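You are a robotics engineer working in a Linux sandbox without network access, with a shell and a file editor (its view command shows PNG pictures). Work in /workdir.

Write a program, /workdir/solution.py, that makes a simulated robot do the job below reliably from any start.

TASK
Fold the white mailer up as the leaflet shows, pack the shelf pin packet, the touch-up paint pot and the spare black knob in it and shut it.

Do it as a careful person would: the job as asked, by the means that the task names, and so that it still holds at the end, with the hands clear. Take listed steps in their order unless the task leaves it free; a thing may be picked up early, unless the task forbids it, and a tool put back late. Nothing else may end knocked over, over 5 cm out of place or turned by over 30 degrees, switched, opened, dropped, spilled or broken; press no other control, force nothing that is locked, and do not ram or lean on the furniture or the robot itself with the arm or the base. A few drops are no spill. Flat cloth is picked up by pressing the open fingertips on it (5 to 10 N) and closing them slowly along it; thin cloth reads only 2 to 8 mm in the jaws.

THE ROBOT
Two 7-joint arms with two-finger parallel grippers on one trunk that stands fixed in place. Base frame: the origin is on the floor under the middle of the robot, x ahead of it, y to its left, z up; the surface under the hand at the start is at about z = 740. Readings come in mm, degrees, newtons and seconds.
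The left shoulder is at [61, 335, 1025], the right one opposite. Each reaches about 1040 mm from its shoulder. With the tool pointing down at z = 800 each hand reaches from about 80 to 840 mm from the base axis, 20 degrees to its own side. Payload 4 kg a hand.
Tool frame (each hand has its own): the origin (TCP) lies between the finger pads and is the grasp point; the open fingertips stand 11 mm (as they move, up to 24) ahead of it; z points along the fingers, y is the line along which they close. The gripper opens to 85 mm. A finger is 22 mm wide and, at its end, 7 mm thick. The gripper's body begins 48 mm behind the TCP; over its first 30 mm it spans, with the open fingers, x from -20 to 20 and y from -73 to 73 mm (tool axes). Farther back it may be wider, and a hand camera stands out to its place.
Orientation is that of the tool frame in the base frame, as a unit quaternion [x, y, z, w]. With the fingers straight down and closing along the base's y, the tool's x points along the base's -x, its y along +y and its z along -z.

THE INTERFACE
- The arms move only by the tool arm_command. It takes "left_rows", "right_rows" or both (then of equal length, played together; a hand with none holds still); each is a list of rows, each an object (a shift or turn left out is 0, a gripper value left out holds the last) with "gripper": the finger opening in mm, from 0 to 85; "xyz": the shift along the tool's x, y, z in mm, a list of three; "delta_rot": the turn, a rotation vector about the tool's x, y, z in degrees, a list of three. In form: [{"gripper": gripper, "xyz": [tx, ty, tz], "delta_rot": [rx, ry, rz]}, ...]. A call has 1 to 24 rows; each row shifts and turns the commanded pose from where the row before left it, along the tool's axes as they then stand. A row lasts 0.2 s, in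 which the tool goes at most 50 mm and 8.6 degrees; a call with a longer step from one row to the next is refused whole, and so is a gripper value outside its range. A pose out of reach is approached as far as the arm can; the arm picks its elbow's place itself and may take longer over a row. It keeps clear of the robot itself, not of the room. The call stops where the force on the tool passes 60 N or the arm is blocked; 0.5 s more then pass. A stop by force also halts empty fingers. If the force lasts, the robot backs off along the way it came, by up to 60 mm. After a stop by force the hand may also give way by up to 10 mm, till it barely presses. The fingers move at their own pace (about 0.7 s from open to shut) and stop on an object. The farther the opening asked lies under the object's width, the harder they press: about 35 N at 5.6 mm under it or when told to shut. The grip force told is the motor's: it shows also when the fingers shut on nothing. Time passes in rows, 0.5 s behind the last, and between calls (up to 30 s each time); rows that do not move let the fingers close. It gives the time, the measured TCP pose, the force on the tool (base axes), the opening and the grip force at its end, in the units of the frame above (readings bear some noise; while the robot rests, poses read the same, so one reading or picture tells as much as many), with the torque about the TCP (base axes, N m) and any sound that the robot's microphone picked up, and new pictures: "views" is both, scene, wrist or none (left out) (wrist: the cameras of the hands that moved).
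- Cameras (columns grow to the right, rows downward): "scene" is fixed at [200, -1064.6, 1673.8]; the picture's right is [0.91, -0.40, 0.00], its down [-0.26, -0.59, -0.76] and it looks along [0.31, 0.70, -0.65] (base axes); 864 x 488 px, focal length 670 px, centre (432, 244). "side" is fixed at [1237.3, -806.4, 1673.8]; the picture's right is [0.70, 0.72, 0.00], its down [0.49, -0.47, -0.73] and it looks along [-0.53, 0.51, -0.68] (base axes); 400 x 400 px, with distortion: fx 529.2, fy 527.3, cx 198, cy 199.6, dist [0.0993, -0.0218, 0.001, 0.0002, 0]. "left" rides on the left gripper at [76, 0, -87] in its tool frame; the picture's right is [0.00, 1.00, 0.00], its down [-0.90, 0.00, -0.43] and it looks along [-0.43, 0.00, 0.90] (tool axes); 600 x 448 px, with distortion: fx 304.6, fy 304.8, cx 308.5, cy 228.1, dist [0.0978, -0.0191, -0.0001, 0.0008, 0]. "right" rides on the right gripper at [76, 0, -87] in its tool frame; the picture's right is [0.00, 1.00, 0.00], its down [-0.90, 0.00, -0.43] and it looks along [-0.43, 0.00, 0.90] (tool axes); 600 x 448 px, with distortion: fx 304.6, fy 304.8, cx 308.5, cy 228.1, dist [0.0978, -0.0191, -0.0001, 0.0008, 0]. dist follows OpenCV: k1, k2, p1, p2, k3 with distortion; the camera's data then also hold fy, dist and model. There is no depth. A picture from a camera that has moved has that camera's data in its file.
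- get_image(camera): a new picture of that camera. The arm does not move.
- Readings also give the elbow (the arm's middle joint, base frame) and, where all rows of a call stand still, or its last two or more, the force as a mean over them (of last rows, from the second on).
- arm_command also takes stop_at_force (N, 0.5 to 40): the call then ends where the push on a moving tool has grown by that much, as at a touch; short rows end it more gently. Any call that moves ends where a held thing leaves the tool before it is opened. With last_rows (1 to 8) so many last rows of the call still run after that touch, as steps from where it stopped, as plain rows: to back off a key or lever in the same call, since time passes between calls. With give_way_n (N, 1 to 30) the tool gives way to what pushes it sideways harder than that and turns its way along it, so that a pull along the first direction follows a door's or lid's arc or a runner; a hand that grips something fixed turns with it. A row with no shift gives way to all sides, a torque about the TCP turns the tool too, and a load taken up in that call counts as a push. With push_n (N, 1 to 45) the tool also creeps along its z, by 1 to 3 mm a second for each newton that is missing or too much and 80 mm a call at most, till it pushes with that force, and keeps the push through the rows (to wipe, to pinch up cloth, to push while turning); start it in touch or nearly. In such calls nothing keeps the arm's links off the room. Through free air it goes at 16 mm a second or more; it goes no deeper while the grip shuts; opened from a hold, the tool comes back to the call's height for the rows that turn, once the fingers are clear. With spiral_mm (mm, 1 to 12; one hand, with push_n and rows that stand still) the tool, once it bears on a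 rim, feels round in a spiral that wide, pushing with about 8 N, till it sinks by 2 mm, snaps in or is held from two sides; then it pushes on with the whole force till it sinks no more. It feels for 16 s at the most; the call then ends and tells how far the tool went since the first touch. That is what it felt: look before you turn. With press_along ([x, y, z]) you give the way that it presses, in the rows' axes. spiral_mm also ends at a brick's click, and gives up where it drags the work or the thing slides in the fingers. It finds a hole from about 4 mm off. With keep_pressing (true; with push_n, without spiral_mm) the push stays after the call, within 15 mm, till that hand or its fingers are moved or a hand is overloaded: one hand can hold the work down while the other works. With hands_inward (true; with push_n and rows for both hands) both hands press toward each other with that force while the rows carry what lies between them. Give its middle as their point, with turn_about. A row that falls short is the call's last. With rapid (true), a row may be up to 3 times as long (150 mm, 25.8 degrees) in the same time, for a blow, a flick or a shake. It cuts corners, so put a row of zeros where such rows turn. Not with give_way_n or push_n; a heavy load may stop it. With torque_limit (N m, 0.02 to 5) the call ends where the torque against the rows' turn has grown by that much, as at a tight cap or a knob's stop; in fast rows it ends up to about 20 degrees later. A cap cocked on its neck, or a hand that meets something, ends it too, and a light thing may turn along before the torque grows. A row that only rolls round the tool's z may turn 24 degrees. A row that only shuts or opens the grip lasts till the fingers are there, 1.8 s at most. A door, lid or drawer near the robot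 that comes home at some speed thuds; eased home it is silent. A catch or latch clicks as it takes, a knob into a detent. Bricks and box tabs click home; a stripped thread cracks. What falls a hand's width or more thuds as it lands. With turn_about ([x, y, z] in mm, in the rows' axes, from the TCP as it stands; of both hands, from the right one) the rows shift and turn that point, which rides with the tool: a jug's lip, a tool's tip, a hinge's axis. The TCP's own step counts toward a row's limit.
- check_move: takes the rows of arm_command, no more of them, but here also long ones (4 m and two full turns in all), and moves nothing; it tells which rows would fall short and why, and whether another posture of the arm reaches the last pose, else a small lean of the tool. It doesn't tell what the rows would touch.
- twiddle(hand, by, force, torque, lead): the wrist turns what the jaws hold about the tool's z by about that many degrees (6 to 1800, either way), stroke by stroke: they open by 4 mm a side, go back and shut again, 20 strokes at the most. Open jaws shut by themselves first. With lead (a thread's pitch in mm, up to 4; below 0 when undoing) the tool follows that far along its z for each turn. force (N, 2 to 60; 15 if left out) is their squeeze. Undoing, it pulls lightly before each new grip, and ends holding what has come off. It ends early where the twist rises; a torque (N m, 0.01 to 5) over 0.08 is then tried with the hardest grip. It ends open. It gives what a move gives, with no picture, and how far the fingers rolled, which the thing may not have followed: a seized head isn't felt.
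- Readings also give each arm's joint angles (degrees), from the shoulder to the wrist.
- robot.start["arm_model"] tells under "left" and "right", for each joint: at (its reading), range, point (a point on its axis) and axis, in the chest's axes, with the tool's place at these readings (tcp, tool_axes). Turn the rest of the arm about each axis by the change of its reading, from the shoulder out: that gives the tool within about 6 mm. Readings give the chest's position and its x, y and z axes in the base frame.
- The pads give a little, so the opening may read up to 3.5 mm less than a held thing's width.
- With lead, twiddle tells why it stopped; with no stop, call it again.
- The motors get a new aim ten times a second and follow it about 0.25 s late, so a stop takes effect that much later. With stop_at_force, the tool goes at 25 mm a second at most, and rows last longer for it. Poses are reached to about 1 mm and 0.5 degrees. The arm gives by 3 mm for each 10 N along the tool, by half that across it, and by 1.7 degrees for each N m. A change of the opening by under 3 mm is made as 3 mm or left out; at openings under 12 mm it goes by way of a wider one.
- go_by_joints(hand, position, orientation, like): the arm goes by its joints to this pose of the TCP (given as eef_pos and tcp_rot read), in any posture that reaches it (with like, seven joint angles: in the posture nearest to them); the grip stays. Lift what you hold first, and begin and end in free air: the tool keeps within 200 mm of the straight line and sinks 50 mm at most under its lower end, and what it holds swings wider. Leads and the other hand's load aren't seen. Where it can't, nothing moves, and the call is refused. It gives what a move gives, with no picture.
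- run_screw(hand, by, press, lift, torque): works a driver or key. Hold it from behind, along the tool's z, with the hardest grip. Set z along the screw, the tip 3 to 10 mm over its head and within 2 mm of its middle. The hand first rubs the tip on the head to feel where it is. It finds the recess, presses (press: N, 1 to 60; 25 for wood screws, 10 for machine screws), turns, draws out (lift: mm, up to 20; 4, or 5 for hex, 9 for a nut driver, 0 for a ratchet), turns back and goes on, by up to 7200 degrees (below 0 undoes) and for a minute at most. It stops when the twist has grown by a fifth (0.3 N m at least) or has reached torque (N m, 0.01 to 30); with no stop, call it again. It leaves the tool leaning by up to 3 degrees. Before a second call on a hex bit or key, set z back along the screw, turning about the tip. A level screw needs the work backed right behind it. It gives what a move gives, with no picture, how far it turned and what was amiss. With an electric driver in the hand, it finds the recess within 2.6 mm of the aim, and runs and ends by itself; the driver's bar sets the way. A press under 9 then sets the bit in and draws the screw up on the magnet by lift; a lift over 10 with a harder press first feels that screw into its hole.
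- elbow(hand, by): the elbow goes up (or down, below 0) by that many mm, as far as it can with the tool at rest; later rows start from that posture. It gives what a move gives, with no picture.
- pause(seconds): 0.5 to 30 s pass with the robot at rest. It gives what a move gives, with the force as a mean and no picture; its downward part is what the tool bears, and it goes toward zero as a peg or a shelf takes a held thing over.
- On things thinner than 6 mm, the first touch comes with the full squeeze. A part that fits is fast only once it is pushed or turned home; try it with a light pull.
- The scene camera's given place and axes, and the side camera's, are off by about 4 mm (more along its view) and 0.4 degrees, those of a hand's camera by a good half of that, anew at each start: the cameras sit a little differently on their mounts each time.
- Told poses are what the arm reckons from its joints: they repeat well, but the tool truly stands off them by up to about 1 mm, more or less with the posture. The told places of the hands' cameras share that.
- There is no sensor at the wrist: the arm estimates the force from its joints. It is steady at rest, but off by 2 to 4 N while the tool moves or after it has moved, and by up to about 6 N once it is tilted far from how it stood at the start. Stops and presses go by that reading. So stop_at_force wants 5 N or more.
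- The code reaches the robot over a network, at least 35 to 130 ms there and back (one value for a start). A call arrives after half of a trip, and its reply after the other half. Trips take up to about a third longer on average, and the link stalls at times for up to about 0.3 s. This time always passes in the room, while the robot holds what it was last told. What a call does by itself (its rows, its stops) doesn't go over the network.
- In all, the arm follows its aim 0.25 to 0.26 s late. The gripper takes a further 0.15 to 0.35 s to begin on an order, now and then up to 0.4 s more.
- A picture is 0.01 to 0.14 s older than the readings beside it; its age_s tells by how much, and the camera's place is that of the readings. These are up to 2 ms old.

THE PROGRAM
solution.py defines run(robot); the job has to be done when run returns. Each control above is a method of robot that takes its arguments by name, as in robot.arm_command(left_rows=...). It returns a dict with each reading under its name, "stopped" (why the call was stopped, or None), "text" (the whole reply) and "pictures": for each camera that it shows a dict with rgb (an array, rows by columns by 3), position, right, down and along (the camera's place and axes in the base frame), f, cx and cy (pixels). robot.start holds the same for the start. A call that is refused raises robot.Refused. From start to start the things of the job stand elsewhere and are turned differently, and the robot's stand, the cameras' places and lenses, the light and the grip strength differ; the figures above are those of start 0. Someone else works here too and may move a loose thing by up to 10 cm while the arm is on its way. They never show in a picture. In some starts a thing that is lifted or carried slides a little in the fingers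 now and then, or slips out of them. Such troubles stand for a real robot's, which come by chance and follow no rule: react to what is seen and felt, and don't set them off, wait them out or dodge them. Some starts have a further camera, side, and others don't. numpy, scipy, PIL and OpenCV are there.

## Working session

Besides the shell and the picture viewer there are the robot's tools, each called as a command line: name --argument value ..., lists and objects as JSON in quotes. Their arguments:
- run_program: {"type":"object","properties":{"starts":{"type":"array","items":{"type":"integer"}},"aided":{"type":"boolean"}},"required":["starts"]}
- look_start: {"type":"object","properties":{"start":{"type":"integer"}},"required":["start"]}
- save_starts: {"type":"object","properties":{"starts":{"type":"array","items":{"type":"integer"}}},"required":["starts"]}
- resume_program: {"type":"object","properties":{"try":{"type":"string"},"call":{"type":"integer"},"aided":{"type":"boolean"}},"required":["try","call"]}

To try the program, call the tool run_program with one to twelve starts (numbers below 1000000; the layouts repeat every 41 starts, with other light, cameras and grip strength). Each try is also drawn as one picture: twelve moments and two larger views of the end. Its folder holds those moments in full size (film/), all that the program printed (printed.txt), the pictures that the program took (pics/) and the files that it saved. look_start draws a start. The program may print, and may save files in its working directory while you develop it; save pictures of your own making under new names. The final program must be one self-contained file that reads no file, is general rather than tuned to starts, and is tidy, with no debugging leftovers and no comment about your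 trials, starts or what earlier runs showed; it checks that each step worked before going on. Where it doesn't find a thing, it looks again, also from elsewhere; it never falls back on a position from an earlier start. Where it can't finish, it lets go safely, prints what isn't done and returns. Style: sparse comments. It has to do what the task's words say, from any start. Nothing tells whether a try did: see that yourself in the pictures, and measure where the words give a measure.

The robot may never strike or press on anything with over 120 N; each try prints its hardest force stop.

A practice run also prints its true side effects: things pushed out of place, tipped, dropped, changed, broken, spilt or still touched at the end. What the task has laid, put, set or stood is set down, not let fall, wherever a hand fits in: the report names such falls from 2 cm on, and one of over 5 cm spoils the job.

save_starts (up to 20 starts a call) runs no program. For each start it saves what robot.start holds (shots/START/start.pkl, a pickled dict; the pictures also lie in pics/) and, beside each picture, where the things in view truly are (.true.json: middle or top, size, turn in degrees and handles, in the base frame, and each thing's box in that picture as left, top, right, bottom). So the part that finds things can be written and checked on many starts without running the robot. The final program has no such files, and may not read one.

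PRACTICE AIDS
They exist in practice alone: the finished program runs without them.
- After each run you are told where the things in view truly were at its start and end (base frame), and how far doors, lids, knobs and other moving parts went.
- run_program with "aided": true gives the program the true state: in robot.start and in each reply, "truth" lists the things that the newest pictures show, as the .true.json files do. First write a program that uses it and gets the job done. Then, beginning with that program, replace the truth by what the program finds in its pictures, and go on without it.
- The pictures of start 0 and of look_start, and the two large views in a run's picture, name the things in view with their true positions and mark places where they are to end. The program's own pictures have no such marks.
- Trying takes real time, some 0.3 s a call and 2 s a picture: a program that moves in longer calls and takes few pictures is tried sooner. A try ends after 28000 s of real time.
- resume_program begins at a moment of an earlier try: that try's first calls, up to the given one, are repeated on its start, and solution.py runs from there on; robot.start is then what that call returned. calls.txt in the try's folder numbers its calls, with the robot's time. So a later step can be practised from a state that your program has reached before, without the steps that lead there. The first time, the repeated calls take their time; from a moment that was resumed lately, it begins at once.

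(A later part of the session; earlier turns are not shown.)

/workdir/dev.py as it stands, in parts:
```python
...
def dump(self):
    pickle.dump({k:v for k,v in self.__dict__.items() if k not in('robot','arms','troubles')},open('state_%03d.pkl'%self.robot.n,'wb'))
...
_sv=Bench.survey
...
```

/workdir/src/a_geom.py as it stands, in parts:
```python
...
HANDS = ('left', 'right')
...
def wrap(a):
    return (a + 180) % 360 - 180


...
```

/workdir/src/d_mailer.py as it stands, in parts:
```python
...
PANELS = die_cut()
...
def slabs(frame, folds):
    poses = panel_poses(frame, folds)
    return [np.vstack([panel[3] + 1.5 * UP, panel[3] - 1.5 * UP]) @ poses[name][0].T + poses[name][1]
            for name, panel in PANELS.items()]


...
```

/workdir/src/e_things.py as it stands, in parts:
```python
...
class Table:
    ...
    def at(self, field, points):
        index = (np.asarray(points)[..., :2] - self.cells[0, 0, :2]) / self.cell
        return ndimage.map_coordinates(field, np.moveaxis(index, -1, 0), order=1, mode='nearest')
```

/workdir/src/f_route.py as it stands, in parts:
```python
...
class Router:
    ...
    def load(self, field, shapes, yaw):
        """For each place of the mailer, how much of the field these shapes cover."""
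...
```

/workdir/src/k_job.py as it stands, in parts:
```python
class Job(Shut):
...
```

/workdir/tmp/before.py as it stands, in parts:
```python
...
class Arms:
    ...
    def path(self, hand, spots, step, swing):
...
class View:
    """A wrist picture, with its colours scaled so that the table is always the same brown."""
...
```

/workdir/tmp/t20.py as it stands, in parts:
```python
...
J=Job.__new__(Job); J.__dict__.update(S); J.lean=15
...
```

run_program --starts '[31,32,33,34,35,36,37,38,39,40]'

```text
start 31: the program ran to its end; ended at 611 s after 247 calls; force stops 0; side effects: none; picture: runs/118_start31/film.png
truly, at the start (base frame, mm): white mailer middle [540.0, -305.0, 742.0], turned -170.0 degrees; shelf pin packet middle [598.0, 39.0, 750.0], turned 113.0 degrees; white mailer inside top [541.0, -309.0, 743.0], turned -170.0 degrees; touch-up paint pot middle [512.0, -121.0, 755.0], turned 61.0 degrees; spare black knob middle [678.0, -31.0, 752.0], turned -165.0 degrees; white mailer right back ear middle [447.0, -407.0, 742.0], turned to -0.0 degrees (shut 90.0, open 0.0); white mailer right lid wing middle [473.0, -491.0, 743.0], turned to 0.1 degrees (shut 90.0, open 0.0); white mailer back wall middle [555.0, -389.0, 742.0], turned to 0.3 degrees (shut 90.0, open 0.0); white mailer right outer wall middle [424.0, -325.0, 742.0], turned to 0.0 degrees (shut 90.0, open 0.0); white mailer lid middle [570.0, -472.0, 743.0], turned to 0.3 degrees (shut 90.0, open 0.0); white mailer right wall top middle [392.0, -331.0, 742.0], turned to -0.0 degrees (shut 90.0, open 0.0); white mailer right inner wall middle [360.0, -337.0, 742.0], turned to -0.0 degrees (shut 90.0, open 0.0); white mailer tuck flap middle [584.0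, -552.0, 744.0], turned to -0.0 degrees (shut 90.0, open 0.0); white mailer right front ear middle [417.0, -240.0, 742.0], turned to -0.0 degrees (shut 90.0, open 0.0); white mailer left lid wing middle [667.0, -456.0, 743.0], turned to -0.0 degrees (shut 90.0, open 0.0); white mailer left back ear middle [663.0, -369.0, 742.0], turned to -0.0 degrees (shut 90.0, open 0.0)
truly, at the end (base frame, mm): white mailer middle [591.0, -215.0, 741.0], turned 90.0 degrees; shelf pin packet middle [598.0, 39.0, 750.0], turned 113.0 degrees; white mailer inside top [587.0, -215.0, 743.0], turned 90.0 degrees; touch-up paint pot middle [666.0, -14.0, 755.0], turned 44.0 degrees; spare black knob middle [693.0, -32.0, 752.0], turned 175.0 degrees; white mailer left lid wing middle [516.0, -313.0, 855.0], turned to 0.3 degrees (shut 90.0, open 0.0); white mailer tuck flap middle [504.0, -214.0, 934.0], turned to 1.0 degrees (shut 90.0, open 0.0); white mailer left inner wall middle [590.0, -398.0, 742.0], turned to -0.0 degrees (shut 90.0, open 0.0); white mailer left back ear middle [519.0, -322.0, 768.0], turned to -24.3 degrees (shut 90.0, open 0.0); white mailer lid middle [516.0, -215.0, 854.0], turned to 0.1 degrees (shut 90.0, open 0.0); white mailer left wall top middle [590.0, -366.0, 742.0], turned to -0.0 degrees (shut 90.0, open 0.0); green cloth middle [578.0, -691.0, 741.0], its own corners [[414.0, -878.0, 741.0], [718.0, -882.0, 741.0], [732.0, -517.0, 741.0], [427.0, -513.0, 741.0]], 100% lying open; white mailer left front ear middle [655.0, -324.0, 769.0], turned to -15.2 degrees (shut 90.0, open 0.0); white mailer left outer wall middle [590.0, -333.0, 742.0], turned to 0.0 degrees (shut 90.0, open 0.0); white mailer back wall middle [530.0, -215.0, 771.0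], turned to 80.7 degrees (shut 90.0, open 0.0)
truly, parts that move: white mailer right back ear turns from 90 (shut) to 0 (open) degrees: -0 at the start, -46.3 to 0.4 on the way, -24.3 at the end; white mailer right lid wing turns from 90 (shut) to 0 (open) degrees: 0.1 at the start, 0.1 to 0.7 on the way, 0.5 at the end; white mailer back wall turns from 90 (shut) to 0 (open) degrees: 0.3 at the start, -0 to 152.6 on the way, 80.7 at the end; white mailer right outer wall turns from 90 (shut) to 0 (open) degrees: 0 at the start, -0.3 to 1.5 on the way, 0 at the end; white mailer lid turns from 90 (shut) to 0 (open) degrees: 0.3 at the start, -0.6 to 12.8 on the way, 0.1 at the end; white mailer right wall top turns from 90 (shut) to 0 (open) degrees: -0 at the start, -0 to 2.8 on the way, 0.1 at the end; white mailer right inner wall turns from 90 (shut) to 0 (open) degrees: -0 at the start, -0 to 0.8 on the way, 0.6 at the end; white mailer tuck flap turns from 90 (shut) to 0 (open) degrees: -0 at the start, -0 to 3.3 on the way, 1 at the end
While trying to lock the side wall on the right: out of reach of the right hand
While trying to lock the side wall on the right: out of reach of the right hand
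While trying to lock the side wall on the right: out of reach of the right hand
While trying to lock the side wall on the right: out of reach of the right hand
While trying to lock the side wall on the right: out of reach of the right hand
Stopped: five tries to lock the side wall on the right did not hold. Not done: lock the side wall on the right, lock the side wall on the left, fold the lid wing on the left, fold the lid wing on the right, turn the box, pack the shelf pin packet, pack the paint pot, pack the black knob, shut the lid

start 32: the program ran to its end; ended at 1156 s after 447 calls; force stops 0; side effects: none; picture: runs/118_start32/film.png
truly, at the start (base frame, mm): white mailer middle [613.0, -29.0, 741.0], turned 173.0 degrees; shelf pin packet middle [514.0, 141.0, 750.0], turned -25.0 degrees; white mailer inside top [612.0, -32.0, 743.0], turned 173.0 degrees; touch-up paint pot middle [435.0, 207.0, 755.0], turned -25.0 degrees; spare black knob middle [653.0, 171.0, 752.0], turned 140.0 degrees; white mailer right back ear middle [494.0, -99.0, 741.0], turned to 0.0 degrees (shut 90.0, open 0.0); white mailer right wall top middle [463.0, -10.0, 741.0], turned to 0.0 degrees (shut 90.0, open 0.0); white mailer right lid wing middle [494.0, -187.0, 741.0], turned to 0.0 degrees (shut 90.0, open 0.0); white mailer right inner wall middle [431.0, -6.0, 741.0], turned to 0.0 degrees (shut 90.0, open 0.0); white mailer right outer wall middle [496.0, -14.0, 741.0], turned to -0.0 degrees (shut 90.0, open 0.0); white mailer right front ear middle [514.0, 69.0, 741.0], turned to -0.0 degrees (shut 90.0, open 0.0); white mailer front wall middle [623.0, 57.0, 741.0], turned to 0.0 degrees (shut 90.0, open 0.0); white mailer back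 wall middle [602.0, -114.0, 741.0], turned to -0.0 degrees (shut 90.0, open 0.0); white mailer lid middle [592.0, -198.0, 741.0], turned to -0.0 degrees (shut 90.0, open 0.0); white mailer tuck flap middle [583.0, -278.0, 741.0], turned to -0.0 degrees (shut 90.0, open 0.0); white mailer left front ear middle [732.0, 42.0, 741.0], turned to -0.0 degrees (shut 90.0, open 0.0)
truly, at the end (base frame, mm): white mailer middle [507.0, -56.0, 741.0], turned 180.0 degrees; shelf pin packet middle [507.0, -80.0, 753.0], turned 89.0 degrees; white mailer inside top [507.0, -60.0, 743.0], turned 180.0 degrees; touch-up paint pot middle [532.0, -37.0, 758.0], turned -27.0 degrees; spare black knob middle [480.0, -36.0, 755.0], turned 140.0 degrees; green cloth middle [575.0, -499.0, 741.0], its own corners [[415.0, -689.0, 741.0], [720.0, -688.0, 741.0], [725.0, -322.0, 741.0], [422.0, -325.0, 741.0]], 100% lying open; filler tub middle [505.0, -747.0, 761.0], turned -90.0 degrees; stain bottle middle [593.0, -747.0, 773.0], turned -90.0 degrees; roller sleeve middle [675.0, -747.0, 778.0], turned 90.0 degrees
truly, parts that move: white mailer right back ear turns from 90 (shut) to 0 (open) degrees: 0 at the start, -48.7 to 161.4 on the way, 89.5 at the end; white mailer right wall top turns from 90 (shut) to 0 (open) degrees: 0 at the start, 0 to 99.2 on the way, 89.6 at the end; white mailer right lid wing turns from 90 (shut) to 0 (open) degrees: 0 at the start, -15.4 to 159.7 on the way, 94 at the end; white mailer right inner wall turns from 90 (shut) to 0 (open) degrees: 0 at the start, 0 to 110.2 on the way, 89.7 at the end; white mailer right outer wall turns from 90 (shut) to 0 (open) degrees: -0 at the start, -0.3 to 90.6 on the way, 89.5 at the end; white mailer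 right front ear turns from 90 (shut) to 0 (open) degrees: -0 at the start, -42.6 to 158.3 on the way, 89.5 at the end; white mailer front wall turns from 90 (shut) to 0 (open) degrees: 0 at the start, 0 to 150.3 on the way, 89.5 at the end; white mailer back wall turns from 90 (shut) to 0 (open) degrees: -0 at the start, -0.1 to 153.2 on the way, 90.9 at the end
The mailer is folded, packed and shut.

start 33: the program ran to its end; ended at 1307 s after 531 calls; force stops 0; side effects: none; picture: runs/118_start33/film.png
truly, at the start (base frame, mm): white mailer middle [518.0, -203.0, 742.0], turned -135.0 degrees; shelf pin packet middle [682.0, 18.0, 750.0], turned -165.0 degrees; white mailer inside top [521.0, -206.0, 744.0], turned -135.0 degrees; touch-up paint pot middle [531.0, 161.0, 755.0], turned 120.0 degrees; spare black knob middle [682.0, 165.0, 752.0], turned 179.0 degrees; white mailer right outer wall middle [435.0, -287.0, 742.0], turned to -0.2 degrees (shut 90.0, open 0.0); white mailer right wall top middle [412.0, -310.0, 743.0], turned to -0.0 degrees (shut 90.0, open 0.0); white mailer right back ear middle [501.0, -341.0, 743.0], turned to -0.0 degrees (shut 90.0, open 0.0); white mailer back wall middle [579.0, -264.0, 742.0], turned to 0.3 degrees (shut 90.0, open 0.0); white mailer right front ear middle [381.0, -221.0, 742.0], turned to -0.0 degrees (shut 90.0, open 0.0); white mailer right inner wall middle [389.0, -333.0, 743.0], turned to -0.0 degrees (shut 90.0, open 0.0); white mailer front wall middle [458.0, -143.0, 742.0], turned to 0.1 degrees (shut 90.0, open 0.0); white mailer right lid wing middle [570.0, -394.0, 743.0], turned to 0.1 degrees (shut 90.0, open 0.0); white mailer lid middle [639.0, -323.0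, 743.0], turned to 0.0 degrees (shut 90.0, open 0.0); white mailer left outer wall middle [602.0, -120.0, 742.0], turned to 0.3 degrees (shut 90.0, open 0.0); white mailer left back ear middle [656.0, -185.0, 742.0], turned to 0.0 degrees (shut 90.0, open 0.0)
truly, at the end (base frame, mm): white mailer middle [504.0, -56.0, 741.0], turned 180.0 degrees; shelf pin packet middle [504.0, -83.0, 753.0], turned 180.0 degrees; white mailer inside top [504.0, -60.0, 743.0], turned 180.0 degrees; touch-up paint pot middle [533.0, -35.0, 758.0], turned 128.0 degrees; spare black knob middle [480.0, -34.0, 755.0], turned 164.0 degrees; green cloth middle [566.0, -507.0, 741.0], its own corners [[415.0, -705.0, 741.0], [720.0, -688.0, 741.0], [700.0, -324.0, 741.0], [406.0, -341.0, 741.0]], 100% lying open; filler tub middle [505.0, -797.0, 761.0], turned -90.0 degrees; stain bottle middle [593.0, -797.0, 773.0], turned -90.0 degrees; roller sleeve middle [675.0, -797.0, 778.0], turned 90.0 degrees
truly, parts that move: white mailer right outer wall turns from 90 (shut) to 0 (open) degrees: -0.2 at the start, -24.3 to 90.6 on the way, 89.5 at the end; white mailer right wall top turns from 90 (shut) to 0 (open) degrees: -0 at the start, -17.1 to 99.2 on the way, 90.4 at the end; white mailer right back ear turns from 90 (shut) to 0 (open) degrees: -0 at the start, -55.9 to 160.4 on the way, 89.5 at the end; white mailer back wall turns from 90 (shut) to 0 (open) degrees: 0.3 at the start, -0.1 to 155.3 on the way, 90.8 at the end; white mailer right front ear turns from 90 (shut) to 0 (open) degrees: -0 at the start, -12.7 to 161.1 on the way, 89.5 at the end; white mailer right inner wall turns from 90 (shut) to 0 (open) degrees: -0 at the start, -4.2 to 109.7 on the way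, 88.9 at the end; white mailer front wall turns from 90 (shut) to 0 (open) degrees: 0.1 at the start, 0 to 141 on the way, 89.6 at the end; white mailer right lid wing turns from 90 (shut) to 0 (open) degrees: 0.1 at the start, -15.8 to 165.9 on the way, 98.2 at the end
While trying to pack the paint pot: the paint pot is not between the fingers
The mailer is folded, packed and shut.

start 34: the program ran to its end; ended at 1307 s after 516 calls; force stops 0; side effects: none; picture: runs/118_start34/film.png
truly, at the start (base frame, mm): white mailer middle [496.0, -36.0, 741.0], turned -79.0 degrees; shelf pin packet middle [465.0, 255.0, 750.0], turned 118.0 degrees; white mailer inside top [500.0, -35.0, 743.0], turned -79.0 degrees; touch-up paint pot middle [705.0, 167.0, 755.0], turned 162.0 degrees; spare black knob middle [549.0, 209.0, 752.0], turned 27.0 degrees; white mailer left inner wall middle [462.0, 144.0, 741.0], turned to 0.0 degrees (shut 90.0, open 0.0); white mailer front wall middle [412.0, -52.0, 741.0], turned to 0.0 degrees (shut 90.0, open 0.0); white mailer right front ear middle [433.0, -160.0, 741.0], turned to -0.0 degrees (shut 90.0, open 0.0); white mailer left wall top middle [468.0, 112.0, 741.0], turned to 0.0 degrees (shut 90.0, open 0.0); white mailer right outer wall middle [517.0, -152.0, 741.0], turned to -0.0 degrees (shut 90.0, open 0.0); white mailer right wall top middle [524.0, -184.0, 741.0], turned to 0.0 degrees (shut 90.0, open 0.0); white mailer back wall middle [581.0, -20.0, 741.0], turned to -0.0 degrees (shut 90.0, open 0.0); white mailer right inner wall middle [529.0, -216.0, 741.0], turned to 0.0 degrees (shut 90.0, open 0.0); white mailer left outer wall middle [474.0, 80.0, 741.0], turned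 to -0.0 degrees (shut 90.0, open 0.0); white mailer right back ear middle [599.0, -129.0, 741.0], turned to 0.0 degrees (shut 90.0, open 0.0); white mailer left front ear middle [392.0, 56.0, 741.0], turned to -0.0 degrees (shut 90.0, open 0.0)
truly, at the end (base frame, mm): white mailer middle [513.0, -46.0, 741.0], turned 180.0 degrees; shelf pin packet middle [508.0, -72.0, 753.0], turned 88.0 degrees; white mailer inside top [513.0, -50.0, 743.0], turned 180.0 degrees; touch-up paint pot middle [540.0, -26.0, 758.0], turned 146.0 degrees; spare black knob middle [485.0, -26.0, 755.0], turned 25.0 degrees; green cloth middle [576.0, -499.0, 741.0], its own corners [[415.0, -689.0, 741.0], [720.0, -687.0, 741.0], [727.0, -322.0, 741.0], [421.0, -324.0, 741.0]], 100% lying open; filler tub middle [505.0, -747.0, 761.0], turned -90.0 degrees; stain bottle middle [593.0, -747.0, 773.0], turned -90.0 degrees; roller sleeve middle [675.0, -747.0, 778.0], turned 90.0 degrees
truly, parts that move: white mailer left inner wall turns from 90 (shut) to 0 (open) degrees: 0 at the start, 0 to 109.2 on the way, 87.6 at the end; white mailer front wall turns from 90 (shut) to 0 (open) degrees: 0 at the start, 0 to 151.8 on the way, 89.5 at the end; white mailer right front ear turns from 90 (shut) to 0 (open) degrees: -0 at the start, -48.2 to 158.7 on the way, 89.5 at the end; white mailer left wall top turns from 90 (shut) to 0 (open) degrees: 0 at the start, 0 to 98.4 on the way, 91.7 at the end; white mailer right outer wall turns from 90 (shut) to 0 (open) degrees: -0 at the start, -0.3 to 90.6 on the way, 89.5 at the end; white mailer right wall top turns from 90 (shut) to 0 (open) degrees: 0 at the start, 0 to 99 on the way, 92.5 at the end; white mailer back wall turns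 from 90 (shut) to 0 (open) degrees: -0 at the start, -0.2 to 153.4 on the way, 90.9 at the end; white mailer right inner wall turns from 90 (shut) to 0 (open) degrees: 0 at the start, -0.1 to 110 on the way, 86.8 at the end
While trying to pack the shelf pin packet: stopped in row 16 (left hand): the held thing left the tool; the commanded pose is now the measured one
The mailer is folded, packed and shut.

start 35: the program ran to its end; ended at 1082 s after 430 calls; force stops 0; side effects: none; picture: runs/118_start35/film.png
truly, at the start (base frame, mm): white mailer middle [492.0, -169.0, 741.0], turned -154.0 degrees; shelf pin packet middle [474.0, 96.0, 750.0], turned -88.0 degrees; white mailer inside top [493.0, -172.0, 743.0], turned -154.0 degrees; touch-up paint pot middle [675.0, 97.0, 755.0], turned -133.0 degrees; spare black knob middle [552.0, 146.0, 752.0], turned -76.0 degrees; white mailer back wall middle [530.0, -246.0, 742.0], turned to 0.2 degrees (shut 90.0, open 0.0); white mailer right back ear middle [430.0, -293.0, 742.0], turned to -0.0 degrees (shut 90.0, open 0.0); white mailer right outer wall middle [386.0, -221.0, 742.0], turned to 0.0 degrees (shut 90.0, open 0.0); white mailer lid middle [567.0, -322.0, 742.0], turned to 0.4 degrees (shut 90.0, open 0.0); white mailer right lid wing middle [478.0, -366.0, 742.0], turned to -0.0 degrees (shut 90.0, open 0.0); white mailer right wall top middle [356.0, -235.0, 742.0], turned to 0.0 degrees (shut 90.0, open 0.0); white mailer left back ear middle [628.0, -196.0, 742.0], turned to -0.0 degrees (shut 90.0, open 0.0); white mailer front wall middle [454.0, -92.0, 741.0], turned to -0.0 degrees (shut 90.0, open 0.0); white mailer left outer wall middle [598.0, -117.0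, 742.0], turned to 0.0 degrees (shut 90.0, open 0.0); white mailer right front ear middle [356.0, -141.0, 742.0], turned to 0.0 degrees (shut 90.0, open 0.0); white mailer right inner wall middle [327.0, -249.0, 742.0], turned to 0.0 degrees (shut 90.0, open 0.0)
truly, at the end (base frame, mm): white mailer middle [474.0, -78.0, 741.0], turned 179.0 degrees; shelf pin packet middle [470.0, -103.0, 753.0], turned 0.0 degrees; white mailer inside top [474.0, -82.0, 743.0], turned 179.0 degrees; touch-up paint pot middle [499.0, -63.0, 758.0], turned 46.0 degrees; spare black knob middle [445.0, -57.0, 755.0], turned -77.0 degrees; green cloth middle [526.0, -599.0, 741.0], its own corners [[365.0, -789.0, 741.0], [670.0, -787.0, 741.0], [677.0, -422.0, 741.0], [372.0, -423.0, 741.0]], 100% lying open
truly, parts that move: white mailer back wall turns from 90 (shut) to 0 (open) degrees: 0.2 at the start, -0.1 to 152.4 on the way, 90.9 at the end; white mailer right back ear turns from 90 (shut) to 0 (open) degrees: -0 at the start, -45.6 to 160.2 on the way, 89.5 at the end; white mailer right outer wall turns from 90 (shut) to 0 (open) degrees: 0 at the start, -1.5 to 90.6 on the way, 89.5 at the end; white mailer lid turns from 90 (shut) to 0 (open) degrees: 0.4 at the start, -4.8 to 91.5 on the way, 91.5 at the end; white mailer right lid wing turns from 90 (shut) to 0 (open) degrees: -0 at the start, -15.2 to 159.6 on the way, 94.3 at the end; white mailer right wall top turns from 90 (shut) to 0 (open) degrees: 0 at the start, -0.2 to 99 on the way, 91.3 at the end; white mailer left back ear turns from 90 (shut) to 0 (open) degrees: -0 at the start, -45.6 to 155.3 on the way, 89.5 at the end; white mailer front wall turns from 90 (shut) to 0 (open) degrees: -0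 at the start, -0 to 149.7 on the way, 89.5 at the end
The mailer is folded, packed and shut.

start 36: the program ran to its end; ended at 1078 s after 420 calls; force stops 0; side effects: none; picture: runs/118_start36/film.png
truly, at the start (base frame, mm): white mailer middle [562.0, -124.0, 741.0], turned 153.0 degrees; shelf pin packet middle [383.0, 56.0, 750.0], turned -30.0 degrees; white mailer inside top [560.0, -128.0, 743.0], turned 153.0 degrees; touch-up paint pot middle [577.0, 93.0, 755.0], turned 77.0 degrees; spare black knob middle [477.0, 128.0, 752.0], turned 75.0 degrees; white mailer back wall middle [523.0, -201.0, 741.0], turned to -0.0 degrees (shut 90.0, open 0.0); white mailer lid middle [485.0, -277.0, 741.0], turned to -0.0 degrees (shut 90.0, open 0.0); white mailer right back ear middle [426.0, -151.0, 741.0], turned to 0.0 degrees (shut 90.0, open 0.0); white mailer right lid wing middle [397.0, -233.0, 741.0], turned to 0.0 degrees (shut 90.0, open 0.0); white mailer left back ear middle [622.0, -249.0, 741.0], turned to 0.0 degrees (shut 90.0, open 0.0); white mailer left lid wing middle [573.0, -322.0, 741.0], turned to 0.0 degrees (shut 90.0, open 0.0); white mailer right outer wall middle [456.0, -71.0, 741.0], turned to -0.0 degrees (shut 90.0, open 0.0); white mailer tuck flap middle [449.0, -349.0, 741.0], turned to -0.0 degrees (shut 90.0, open 0.0); white mailer left outer wall middle [667.0, -177.0, 741.0], turned to -0.0 degrees (shut 90.0, open 0.0); white mailer right wall top middle [427.0, -57.0, 741.0], turned to 0.0 degrees (shut 90.0, open 0.0); white mailer right front ear middle [501.0, 1.0, 741.0], turned to -0.0 degrees (shut 90.0, open 0.0)
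truly, at the end (base frame, mm): white mailer middle [472.0, -77.0, 741.0], turned 180.0 degrees; shelf pin packet middle [468.0, -103.0, 753.0], turned 179.0 degrees; white mailer inside top [472.0, -81.0, 743.0], turned 180.0 degrees; touch-up paint pot middle [498.0, -55.0, 758.0], turned 77.0 degrees; spare black knob middle [446.0, -56.0, 755.0], turned 75.0 degrees; green cloth middle [526.0, -599.0, 741.0], its own corners [[365.0, -789.0, 741.0], [670.0, -787.0, 741.0], [677.0, -422.0, 741.0], [371.0, -424.0, 741.0]], 100% lying open
truly, parts that move: white mailer back wall turns from 90 (shut) to 0 (open) degrees: -0 at the start, -0 to 153.8 on the way, 90.9 at the end; white mailer lid turns from 90 (shut) to 0 (open) degrees: -0 at the start, -5.6 to 91.5 on the way, 91.5 at the end; white mailer right back ear turns from 90 (shut) to 0 (open) degrees: 0 at the start, -50.8 to 166.6 on the way, 89.5 at the end; white mailer right lid wing turns from 90 (shut) to 0 (open) degrees: 0 at the start, -15.4 to 165.5 on the way, 98.1 at the end; white mailer left back ear turns from 90 (shut) to 0 (open) degrees: 0 at the start, -50.8 to 153.7 on the way, 89.5 at the end; white mailer left lid wing turns from 90 (shut) to 0 (open) degrees: 0 at the start, -15.5 to 155.6 on the way, 91.6 at the end; white mailer right outer wall turns from 90 (shut) to 0 (open) degrees: -0 at the start, -0.3 to 90.5 on the way, 89.5 at the end; white mailer tuck flap turns from 90 (shut) to 0 (open) degrees: -0 at the start, -0.1 to 106.6 on the way, 88 at the end
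While trying to pack the shelf pin packet: the shelf pin packet is not between the fingers
The mailer is folded, packed and shut.

start 37: the program ran to its end; ended at 1189 s after 480 calls; force stops 1, the hardest at 60 N; side effects: none; picture: runs/118_start37/film.png
truly, at the start (base frame, mm): white mailer middle [434.0, -57.0, 741.0], turned -95.0 degrees; shelf pin packet middle [411.0, 217.0, 750.0], turned 0.0 degrees; white mailer inside top [438.0, -57.0, 743.0], turned -95.0 degrees; touch-up paint pot middle [600.0, 260.0, 755.0], turned 3.0 degrees; spare black knob middle [552.0, 141.0, 752.0], turned -170.0 degrees; white mailer right back ear middle [509.0, -173.0, 741.0], turned to 0.0 degrees (shut 90.0, open 0.0); white mailer back wall middle [520.0, -64.0, 741.0], turned to -0.0 degrees (shut 90.0, open 0.0); white mailer right lid wing middle [596.0, -169.0, 741.0], turned to 0.0 degrees (shut 90.0, open 0.0); white mailer lid middle [604.0, -71.0, 741.0], turned to -0.0 degrees (shut 90.0, open 0.0); white mailer right outer wall middle [424.0, -174.0, 741.0], turned to -0.0 degrees (shut 90.0, open 0.0); white mailer right wall top middle [421.0, -207.0, 741.0], turned to 0.0 degrees (shut 90.0, open 0.0); white mailer right inner wall middle [419.0, -239.0, 741.0], turned to 0.0 degrees (shut 90.0, open 0.0); white mailer tuck flap middle [684.0, -77.0, 741.0], turned to -0.0 degrees (shut 90.0, open 0.0); white mailer left back ear middle [527.0, 46.0, 741.0], turned to 0.0 degrees (shut 90.0, open 0.0); white mailer right front ear middle [340.0, -159.0, 741.0], turned to -0.0 degrees (shut 90.0, open 0.0); white mailer left lid wing middle [613.0, 28.0, 741.0], turned to 0.0 degrees (shut 90.0, open 0.0)
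truly, at the end (base frame, mm): white mailer middle [476.0, -75.0, 741.0], turned 180.0 degrees; shelf pin packet middle [477.0, -98.0, 753.0], turned 0.0 degrees; white mailer inside top [476.0, -79.0, 743.0], turned 180.0 degrees; touch-up paint pot middle [503.0, -52.0, 758.0], turned -27.0 degrees; spare black knob middle [450.0, -53.0, 755.0], turned -170.0 degrees; green cloth middle [526.0, -499.0, 741.0], its own corners [[365.0, -689.0, 741.0], [670.0, -688.0, 741.0], [676.0, -323.0, 741.0], [371.0, -324.0, 741.0]], 100% lying open; stain bottle middle [543.0, -747.0, 773.0], turned -90.0 degrees; roller sleeve middle [625.0, -747.0, 778.0], turned 90.0 degrees; filler tub middle [455.0, -747.0, 761.0], turned -90.0 degrees
truly, parts that move: white mailer right back ear turns from 90 (shut) to 0 (open) degrees: 0 at the start, -45.4 to 161.1 on the way, 89.5 at the end; white mailer back wall turns from 90 (shut) to 0 (open) degrees: -0 at the start, -0.1 to 152.3 on the way, 91 at the end; white mailer right lid wing turns from 90 (shut) to 0 (open) degrees: 0 at the start, -15.9 to 164.6 on the way, 96.5 at the end; white mailer lid turns from 90 (shut) to 0 (open) degrees: -0 at the start, -4.7 to 91.4 on the way, 91.4 at the end; white mailer right outer wall turns from 90 (shut) to 0 (open) degrees: -0 at the start, -1.4 to 91.1 on the way, 89.5 at the end; white mailer right wall top turns from 90 (shut) to 0 (open) degrees: 0 at the start, 0 to 99.2 on the way, 90.7 at the end; white mailer right inner wall turns from 90 (shut) to 0 (open) degrees: 0 at the start, -2.4 to 108.8 on the way, 88.6 at the end; white mailer tuck flap turns from 90 (shut) to 0 (open) degrees: -0 at the start, -0.3 to 115.7 on the way, 88.1 at the end
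While trying to lock the side wall on the left: stopped in row 22 (left hand): the force on the tool passed its limit at 60 N (the readings are from after the stop); the commanded pose is now the measured one
The mailer is folded, packed and shut.

start 38: the program ran to its end; ended at 1167 s after 459 calls; force stops 0; side effects: none; picture: runs/118_start38/film.png
truly, at the start (base frame, mm): white mailer middle [520.0, -77.0, 741.0], turned -126.0 degrees; shelf pin packet middle [461.0, 164.0, 750.0], turned -145.0 degrees; white mailer inside top [523.0, -79.0, 743.0], turned -126.0 degrees; touch-up paint pot middle [427.0, 89.0, 755.0], turned 29.0 degrees; spare black knob middle [636.0, 203.0, 752.0], turned 39.0 degrees; white mailer left front ear middle [515.0, 62.0, 741.0], turned to -0.0 degrees (shut 90.0, open 0.0); white mailer right back ear middle [524.0, -216.0, 741.0], turned to 0.0 degrees (shut 90.0, open 0.0); white mailer left inner wall middle [627.0, 71.0, 741.0], turned to 0.0 degrees (shut 90.0, open 0.0); white mailer right outer wall middle [451.0, -173.0, 741.0], turned to -0.0 degrees (shut 90.0, open 0.0); white mailer right wall top middle [431.0, -199.0, 741.0], turned to 0.0 degrees (shut 90.0, open 0.0); white mailer left wall top middle [608.0, 45.0, 741.0], turned to 0.0 degrees (shut 90.0, open 0.0); white mailer right inner wall middle [413.0, -226.0, 741.0], turned to 0.0 degrees (shut 90.0, open 0.0); white mailer right lid wing middle [601.0, -257.0, 741.0], turned to 0.0 degrees (shut 90.0, open 0.0); white mailer left outer wall middle [589.0, 19.0, 741.0], turned to -0.0 degrees (shut 90.0, open 0.0); white mailer back wall middle [590.0, -127.0, 741.0], turned to -0.0 degrees (shut 90.0, open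 0.0); white mailer right front ear middle [387.0, -117.0, 741.0], turned to -0.0 degrees (shut 90.0, open 0.0)
truly, at the end (base frame, mm): white mailer middle [469.0, -77.0, 741.0], turned 180.0 degrees; shelf pin packet middle [467.0, -101.0, 753.0], turned 180.0 degrees; white mailer inside top [469.0, -81.0, 743.0], turned 180.0 degrees; touch-up paint pot middle [497.0, -55.0, 758.0], turned 27.0 degrees; spare black knob middle [444.0, -55.0, 755.0], turned 38.0 degrees; green cloth middle [526.0, -549.0, 741.0], its own corners [[365.0, -739.0, 741.0], [670.0, -737.0, 741.0], [676.0, -372.0, 741.0], [371.0, -374.0, 741.0]], 100% lying open; stain bottle middle [543.0, -797.0, 773.0], turned -90.0 degrees; roller sleeve middle [625.0, -797.0, 778.0], turned 90.0 degrees; filler tub middle [455.0, -797.0, 761.0], turned -90.0 degrees
truly, parts that move: white mailer left front ear turns from 90 (shut) to 0 (open) degrees: -0 at the start, -42.4 to 159.6 on the way, 89.5 at the end; white mailer right back ear turns from 90 (shut) to 0 (open) degrees: 0 at the start, -48.4 to 160.3 on the way, 89.5 at the end; white mailer left inner wall turns from 90 (shut) to 0 (open) degrees: 0 at the start, 0 to 109.4 on the way, 89.6 at the end; white mailer right outer wall turns from 90 (shut) to 0 (open) degrees: -0 at the start, -0.2 to 90.6 on the way, 89.5 at the end; white mailer right wall top turns from 90 (shut) to 0 (open) degrees: 0 at the start, -0.1 to 99.1 on the way, 91.9 at the end; white mailer left wall top turns from 90 (shut) to 0 (open) degrees: 0 at the start, 0 to 98.4 on the way, 89.7 at the end; white mailer right inner wall turns from 90 (shut) to 0 (open) degrees: 0 at the start, -0.1 to 109.1 on the way, 87.4 at the end; white mailer right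 lid wing turns from 90 (shut) to 0 (open) degrees: 0 at the start, -14.8 to 165.3 on the way, 97.8 at the end
While trying to pack the black knob: the black knob is not between the fingers
The mailer is folded, packed and shut.

start 39: the program ran to its end; ended at 1172 s after 463 calls; force stops 1, the hardest at 60 N; side effects: none; picture: runs/118_start39/film.png
truly, at the start (base frame, mm): white mailer middle [468.0, -244.0, 741.0], turned -61.0 degrees; shelf pin packet middle [669.0, 19.0, 750.0], turned 114.0 degrees; white mailer inside top [472.0, -242.0, 743.0], turned -61.0 degrees; touch-up paint pot middle [518.0, 51.0, 755.0], turned 169.0 degrees; spare black knob middle [447.0, -7.0, 752.0], turned -106.0 degrees; white mailer front wall middle [394.0, -287.0, 741.0], turned to 0.0 degrees (shut 90.0, open 0.0); white mailer right front ear middle [449.0, -382.0, 741.0], turned to -0.0 degrees (shut 90.0, open 0.0); white mailer right outer wall middle [526.0, -347.0, 741.0], turned to -0.0 degrees (shut 90.0, open 0.0); white mailer right wall top middle [543.0, -376.0, 741.0], turned to 0.0 degrees (shut 90.0, open 0.0); white mailer left inner wall middle [378.0, -85.0, 741.0], turned to 0.0 degrees (shut 90.0, open 0.0); white mailer back wall middle [543.0, -202.0, 741.0], turned to -0.0 degrees (shut 90.0, open 0.0); white mailer left back ear middle [488.0, -107.0, 741.0], turned to 0.0 degrees (shut 90.0, open 0.0); white mailer right inner wall middle [559.0, -404.0, 741.0], turned to 0.0 degrees (shut 90.0, open 0.0); white mailer left lid wing middle [569.0, -74.0, 741.0], turned to 0.0 degrees (shut 90.0, open 0.0); white mailer right back ear middle [596.0, -298.0, 741.0], turned to 0.0 degrees (shut 90.0, open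 0.0); white mailer left front ear middle [341.0, -190.0, 741.0], turned to -0.0 degrees (shut 90.0, open 0.0)
truly, at the end (base frame, mm): white mailer middle [459.0, -75.0, 741.0], turned -180.0 degrees; shelf pin packet middle [459.0, -98.0, 753.0], turned 0.0 degrees; white mailer inside top [459.0, -79.0, 743.0], turned -180.0 degrees; touch-up paint pot middle [489.0, -41.0, 761.0], turned -92.0 degrees; spare black knob middle [429.0, -53.0, 755.0], turned -106.0 degrees; green cloth middle [526.0, -699.0, 741.0], its own corners [[365.0, -889.0, 741.0], [670.0, -887.0, 741.0], [677.0, -522.0, 741.0], [371.0, -524.0, 741.0]], 100% lying open
truly, parts that move: white mailer front wall turns from 90 (shut) to 0 (open) degrees: 0 at the start, 0 to 147.3 on the way, 89.3 at the end; white mailer right front ear turns from 90 (shut) to 0 (open) degrees: -0 at the start, -29.3 to 161.4 on the way, 89.5 at the end; white mailer right outer wall turns from 90 (shut) to 0 (open) degrees: -0 at the start, -0.8 to 90.5 on the way, 89.5 at the end; white mailer right wall top turns from 90 (shut) to 0 (open) degrees: 0 at the start, -0.5 to 99.3 on the way, 90 at the end; white mailer left inner wall turns from 90 (shut) to 0 (open) degrees: 0 at the start, 0 to 108.9 on the way, 88.1 at the end; white mailer back wall turns from 90 (shut) to 0 (open) degrees: -0 at the start, -0.2 to 152.1 on the way, 91 at the end; white mailer left back ear turns from 90 (shut) to 0 (open) degrees: 0 at the start, -44.6 to 157.4 on the way, 89.5 at the end; white mailer right inner wall turns from 90 (shut) to 0 (open) degrees: 0 at the start, 0 to 109.2 on the way, 89.3 at the end
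While trying to raise the front wall: stopped in row 19 (left hand): the force on the tool passed its limit at 60 N (the readings are from after the stop); the commanded pose is now the measured one
While trying to pack the paint pot: stopped in row 18 (left hand): the held thing left the tool; the commanded pose is now the measured one
The mailer is folded, packed and shut.

start 40: the program ran to its end; ended at 1084 s after 441 calls; force stops 0; side effects: none; picture: runs/118_start40/film.png
truly, at the start (base frame, mm): white mailer middle [533.0, -40.0, 742.0], turned -171.0 degrees; shelf pin packet middle [641.0, 225.0, 750.0], turned -46.0 degrees; white mailer inside top [534.0, -44.0, 743.0], turned -171.0 degrees; touch-up paint pot middle [665.0, 158.0, 755.0], turned 95.0 degrees; spare black knob middle [477.0, 122.0, 752.0], turned -82.0 degrees; white mailer back wall middle [547.0, -125.0, 742.0], turned to 0.2 degrees (shut 90.0, open 0.0); white mailer lid middle [561.0, -208.0, 742.0], turned to 0.4 degrees (shut 90.0, open 0.0); white mailer right back ear middle [439.0, -141.0, 742.0], turned to -0.0 degrees (shut 90.0, open 0.0); white mailer right lid wing middle [463.0, -225.0, 742.0], turned to -0.0 degrees (shut 90.0, open 0.0); white mailer left back ear middle [655.0, -106.0, 742.0], turned to -0.0 degrees (shut 90.0, open 0.0); white mailer right outer wall middle [417.0, -59.0, 742.0], turned to -0.0 degrees (shut 90.0, open 0.0); white mailer left lid wing middle [658.0, -193.0, 742.0], turned to -0.0 degrees (shut 90.0, open 0.0); white mailer right wall top middle [384.0, -64.0, 741.0], turned to 0.0 degrees (shut 90.0, open 0.0); white mailer left outer wall middle [650.0, -21.0, 742.0], turned to -0.0 degrees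 (shut 90.0, open 0.0); white mailer tuck flap middle [574.0, -288.0, 743.0], turned to 0.1 degrees (shut 90.0, open 0.0); white mailer front wall middle [520.0, 44.0, 742.0], turned to -0.0 degrees (shut 90.0, open 0.0)
truly, at the end (base frame, mm): white mailer middle [521.0, -42.0, 741.0], turned -180.0 degrees; shelf pin packet middle [518.0, -66.0, 753.0], turned -91.0 degrees; white mailer inside top [521.0, -46.0, 743.0], turned -180.0 degrees; touch-up paint pot middle [546.0, -18.0, 758.0], turned 95.0 degrees; spare black knob middle [492.0, -21.0, 755.0], turned -82.0 degrees; green cloth middle [576.0, -499.0, 741.0], its own corners [[415.0, -689.0, 741.0], [720.0, -687.0, 741.0], [727.0, -322.0, 741.0], [422.0, -323.0, 741.0]], 100% lying open; filler tub middle [505.0, -747.0, 761.0], turned -90.0 degrees; stain bottle middle [593.0, -747.0, 773.0], turned -90.0 degrees; roller sleeve middle [675.0, -747.0, 778.0], turned 90.0 degrees
truly, parts that move: white mailer back wall turns from 90 (shut) to 0 (open) degrees: 0.2 at the start, -0.1 to 153.1 on the way, 91 at the end; white mailer lid turns from 90 (shut) to 0 (open) degrees: 0.4 at the start, -5.5 to 91.5 on the way, 91.4 at the end; white mailer right back ear turns from 90 (shut) to 0 (open) degrees: -0 at the start, -48.2 to 155.7 on the way, 89.5 at the end; white mailer right lid wing turns from 90 (shut) to 0 (open) degrees: -0 at the start, -15.7 to 158.7 on the way, 93.6 at the end; white mailer left back ear turns from 90 (shut) to 0 (open) degrees: -0 at the start, -48.2 to 155.8 on the way, 89.5 at the end; white mailer right outer wall turns from 90 (shut) to 0 (open) degrees: -0 at the start, -0.2 to 90.5 on the way, 89.5 at the end; white mailer left lid wing turns from 90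 (shut) to 0 (open) degrees: -0 at the start, -15.6 to 157 on the way, 92.3 at the end; white mailer right wall top turns from 90 (shut) to 0 (open) degrees: 0 at the start, 0 to 99.3 on the way, 90.9 at the end
While trying to pack the shelf pin packet: the shelf pin packet is not between the fingers
The mailer is folded, packed and shut.
```

View /workdir/runs/118_start31/film.png

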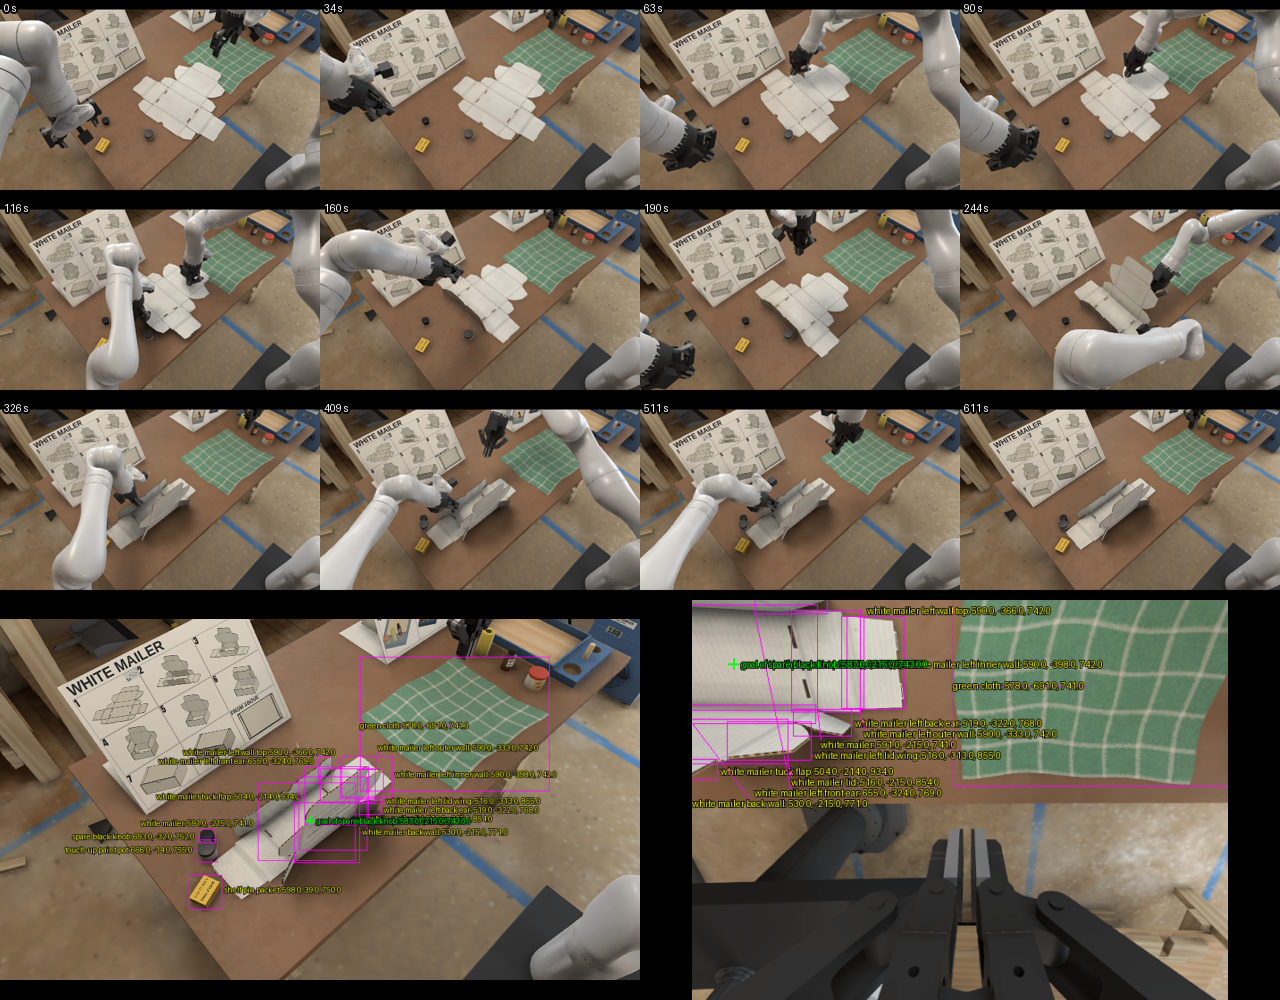

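```bash
cd /workdir && ls runs/118_start31/pics/*.png | xargs -n1 basename | tr '\n' ' '; grep get_image runs/118_start31/calls.txt | awk '{printf "%s ",$1}'
```

```text
000_left.png 000_right.png 000_scene.png 000_side.png 008_right.png 012_right.png 017_left.png 021_left.png 036_right.png 050_right.png 082_right.png 086_right.png 099_right.png 143_left.png 159_right.png 175_right.png 188_right.png 203_right.png 216_right.png 232_right.png 245_right.png 260_right.png 273_right.png 288_right.png 6 9 13 16 27 37 62 65 76 114 128 142 154 168 180 194 206 220 232 246 
```

```bash
cd /workdir && cat > tmp/t27.py <<'E'
import dev,pickle,builtins,glob,json,sys,os
from dev import *
from PIL import Image
sys.path.insert(0,'tmp'); from t24 import A
P=builtins.print
seen=pickle.load(open('tmp/surveys.pkl','rb'))
for s in range(24,31): seen[s]=sorted(glob.glob(f'runs/114_start{s}/state_*.pkl'))[0]
for s in range(31,41):
    d=f'runs/118_start{s}'; J=Job.__new__(Job); J.error={h:np.zeros(6) for h in HANDS}; J.box=J.table=None; J.things={}; J.packed=set(); J.folds=dict.fromkeys(PANELS,0); J.tabs={1:0,-1:0}
    fs=[f for f in sorted(glob.glob(d+'/pics/*.png')) if '000_' not in f]; it=iter(fs)
    def lr(looks):
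        out=[]
        for l in looks:
            f=next(it); pic=json.load(open(f[:-3]+'json')); pic['rgb']=np.array(Image.open(f).convert('RGB')); assert l[0] in f
            out.append(View(l[0],pic,A(),J.error,J.table))
        return out
    J.look_round=lr; dev._sv(J); del J.look_round
    pickle.dump(J.__dict__,open(f'tmp/survey_{s}.pkl','wb')); seen[s]=f'tmp/survey_{s}.pkl'
pickle.dump(seen,open('tmp/surveys.pkl','wb'))
for s,f in sorted(seen.items()):
    S=pickle.load(open(f,'rb')); T=S['table']; e=T.cells[T.inside>0][:,1].max(); b=S['box']
    pts=np.vstack(slabs(b,S['folds']))
    P(s,'near',int(T.near),'edge',int(e),'box',int(b.origin[0]),int(e-b.origin[1]),int(wrap(b.yaw)),'cloth',int(T.at(T.cloth,pts).min()),[(int(fr.origin[0]-T.near),int(e-fr.origin[1])) for fr in S['things'].values()])
E
./R tmp/t27.py
```

```text
0 near 384 edge 100 box 521 354 -112 cloth 47 [(159, 74), (240, 66), (84, 102)]
1 near 328 edge 200 box 549 331 165 cloth -4 [(156, 132), (59, 156), (227, 150)]
2 near 332 edge 148 box 561 281 -173 cloth 44 [(205, 56), (68, 61), (113, 124)]
3 near 332 edge 148 box 547 388 -148 cloth -20 [(278, 98), (89, 101), (94, 164)]
4 near 380 edge 148 box 538 387 -74 cloth 7 [(176, 50), (73, 101), (135, 122)]
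5 near 332 edge 200 box 496 358 -85 cloth 43 [(85, 71), (333, 129), (247, 78)]
6 near 328 edge 252 box 551 336 172 cloth -1 [(198, 74), (115, 97), (193, 157)]
7 near 380 edge 148 box 516 306 -66 cloth 92 [(218, 50), (101, 51), (335, 91)]
8 near 432 edge 248 box 660 322 146 cloth 29 [(236, 69), (35, 64), (314, 69)]
9 near 332 edge 200 box 491 350 -42 cloth 90 [(382, 81), (64, 55), (128, 102)]
10 near 428 edge 200 box 552 332 -87 cloth 70 [(236, 116), (63, 66), (328, 56)]
11 near 332 edge 248 box 496 362 -82 cloth 33 [(380, 58), (309, 147), (251, 110)]
12 near 332 edge 248 box 474 358 -79 cloth 37 [(144, 82), (49, 56), (381, 57)]
13 near 332 edge 100 box 539 356 -150 cloth -9 [(113, 166), (347, 71), (169, 88)]
14 near 332 edge 200 box 482 375 -66 cloth 23 [(340, 160), (208, 114), (139, 79)]
15 near 432 edge 200 box 602 367 -22 cloth 99 [(47, 88), (314, 55), (148, 56)]
16 near 380 edge 200 box 494 314 -98 cloth 82 [(107, 47), (356, 150), (253, 56)]
17 near 380 edge 200 box 612 229 -179 cloth 104 [(74, 43), (44, 107), (252, 46)]
18 near 380 edge 148 box 561 282 -60 cloth 121 [(274, 34), (62, 39), (209, 72)]
19 near 380 edge 152 box 569 391 -165 cloth -53 [(323, 107), (107, 87), (123, 141)]
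20 near 380 edge 248 box 535 375 156 cloth -25 [(119, 128), (239, 93), (48, 174)]
21 near 332 edge 200 box 522 337 65 cloth 61 [(239, 50), (334, 72), (142, 118)]
22 near 332 edge 152 box 536 404 41 cloth 40 [(236, 88), (112, 75), (354, 173)]
23 near 332 edge 152 box 514 413 -92 cloth -10 [(351, 125), (51, 118), (269, 149)]
24 near 380 edge 200 box 578 317 -138 cloth 56 [(68, 155), (51, 86), (226, 79)]
25 near 380 edge 252 box 515 418 -84 cloth -14 [(166, 121), (199, 50), (251, 140)]
26 near 380 edge 200 box 592 259 155 cloth 77 [(369, 115), (68, 58), (136, 58)]
27 near 380 edge 204 box 520 358 -93 cloth 44 [(277, 88), (111, 68), (205, 118)]
28 near 332 edge 152 box 577 380 157 cloth -42 [(58, 61), (242, 123), (79, 147)]
29 near 332 edge 300 box 491 343 -83 cloth 57 [(326, 136), (78, 75), (194, 78)]
30 near 380 edge 252 box 570 365 -71 cloth 34 [(212, 104), (45, 132), (405, 168)]
31 near 380 edge 100 box 539 405 -169 cloth -67 [(217, 62), (131, 223), (297, 131)]
32 near 380 edge 300 box 613 327 173 cloth 6 [(134, 157), (55, 93), (276, 128)]
33 near 384 edge 248 box 518 451 -134 cloth -58 [(298, 230), (147, 88), (297, 83)]
34 near 384 edge 300 box 498 337 -79 cloth 62 [(84, 46), (324, 134), (167, 90)]
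35 near 332 edge 200 box 493 369 -153 cloth -31 [(142, 105), (344, 105), (221, 56)]
36 near 328 edge 204 box 561 328 153 cloth 17 [(53, 146), (250, 110), (148, 75)]
37 near 332 edge 300 box 434 356 -94 cloth 41 [(78, 82), (268, 40), (223, 158)]
38 near 328 edge 248 box 520 325 -125 cloth 70 [(133, 83), (99, 160), (310, 44)]
39 near 328 edge 104 box 467 349 -60 cloth 62 [(339, 84), (188, 53), (117, 110)]
40 near 380 edge 300 box 532 339 -170 cloth -9 [(260, 74), (284, 141), (94, 178)]
```

```bash
cd /workdir && ls runs/118_start33/pics/*.png | xargs -n1 basename | head -22 | tr '\n' ' '; ./M -c 4 -s 0.52 $(ls runs/118_start33/pics/*.png | grep -v 000_ | sed -n '4,15p')
```

```text
000_left.png 000_right.png 000_scene.png 000_side.png 008_right.png 012_right.png 017_left.png 021_left.png 025_left.png 029_left.png 036_right.png 041_right.png 058_right.png 072_right.png 083_right.png 094_right.png 105_right.png 115_right.png 126_right.png 136_right.png 147_right.png 179_right.png 12 (1248, 696)xargs: basename: terminated by signal 13
```

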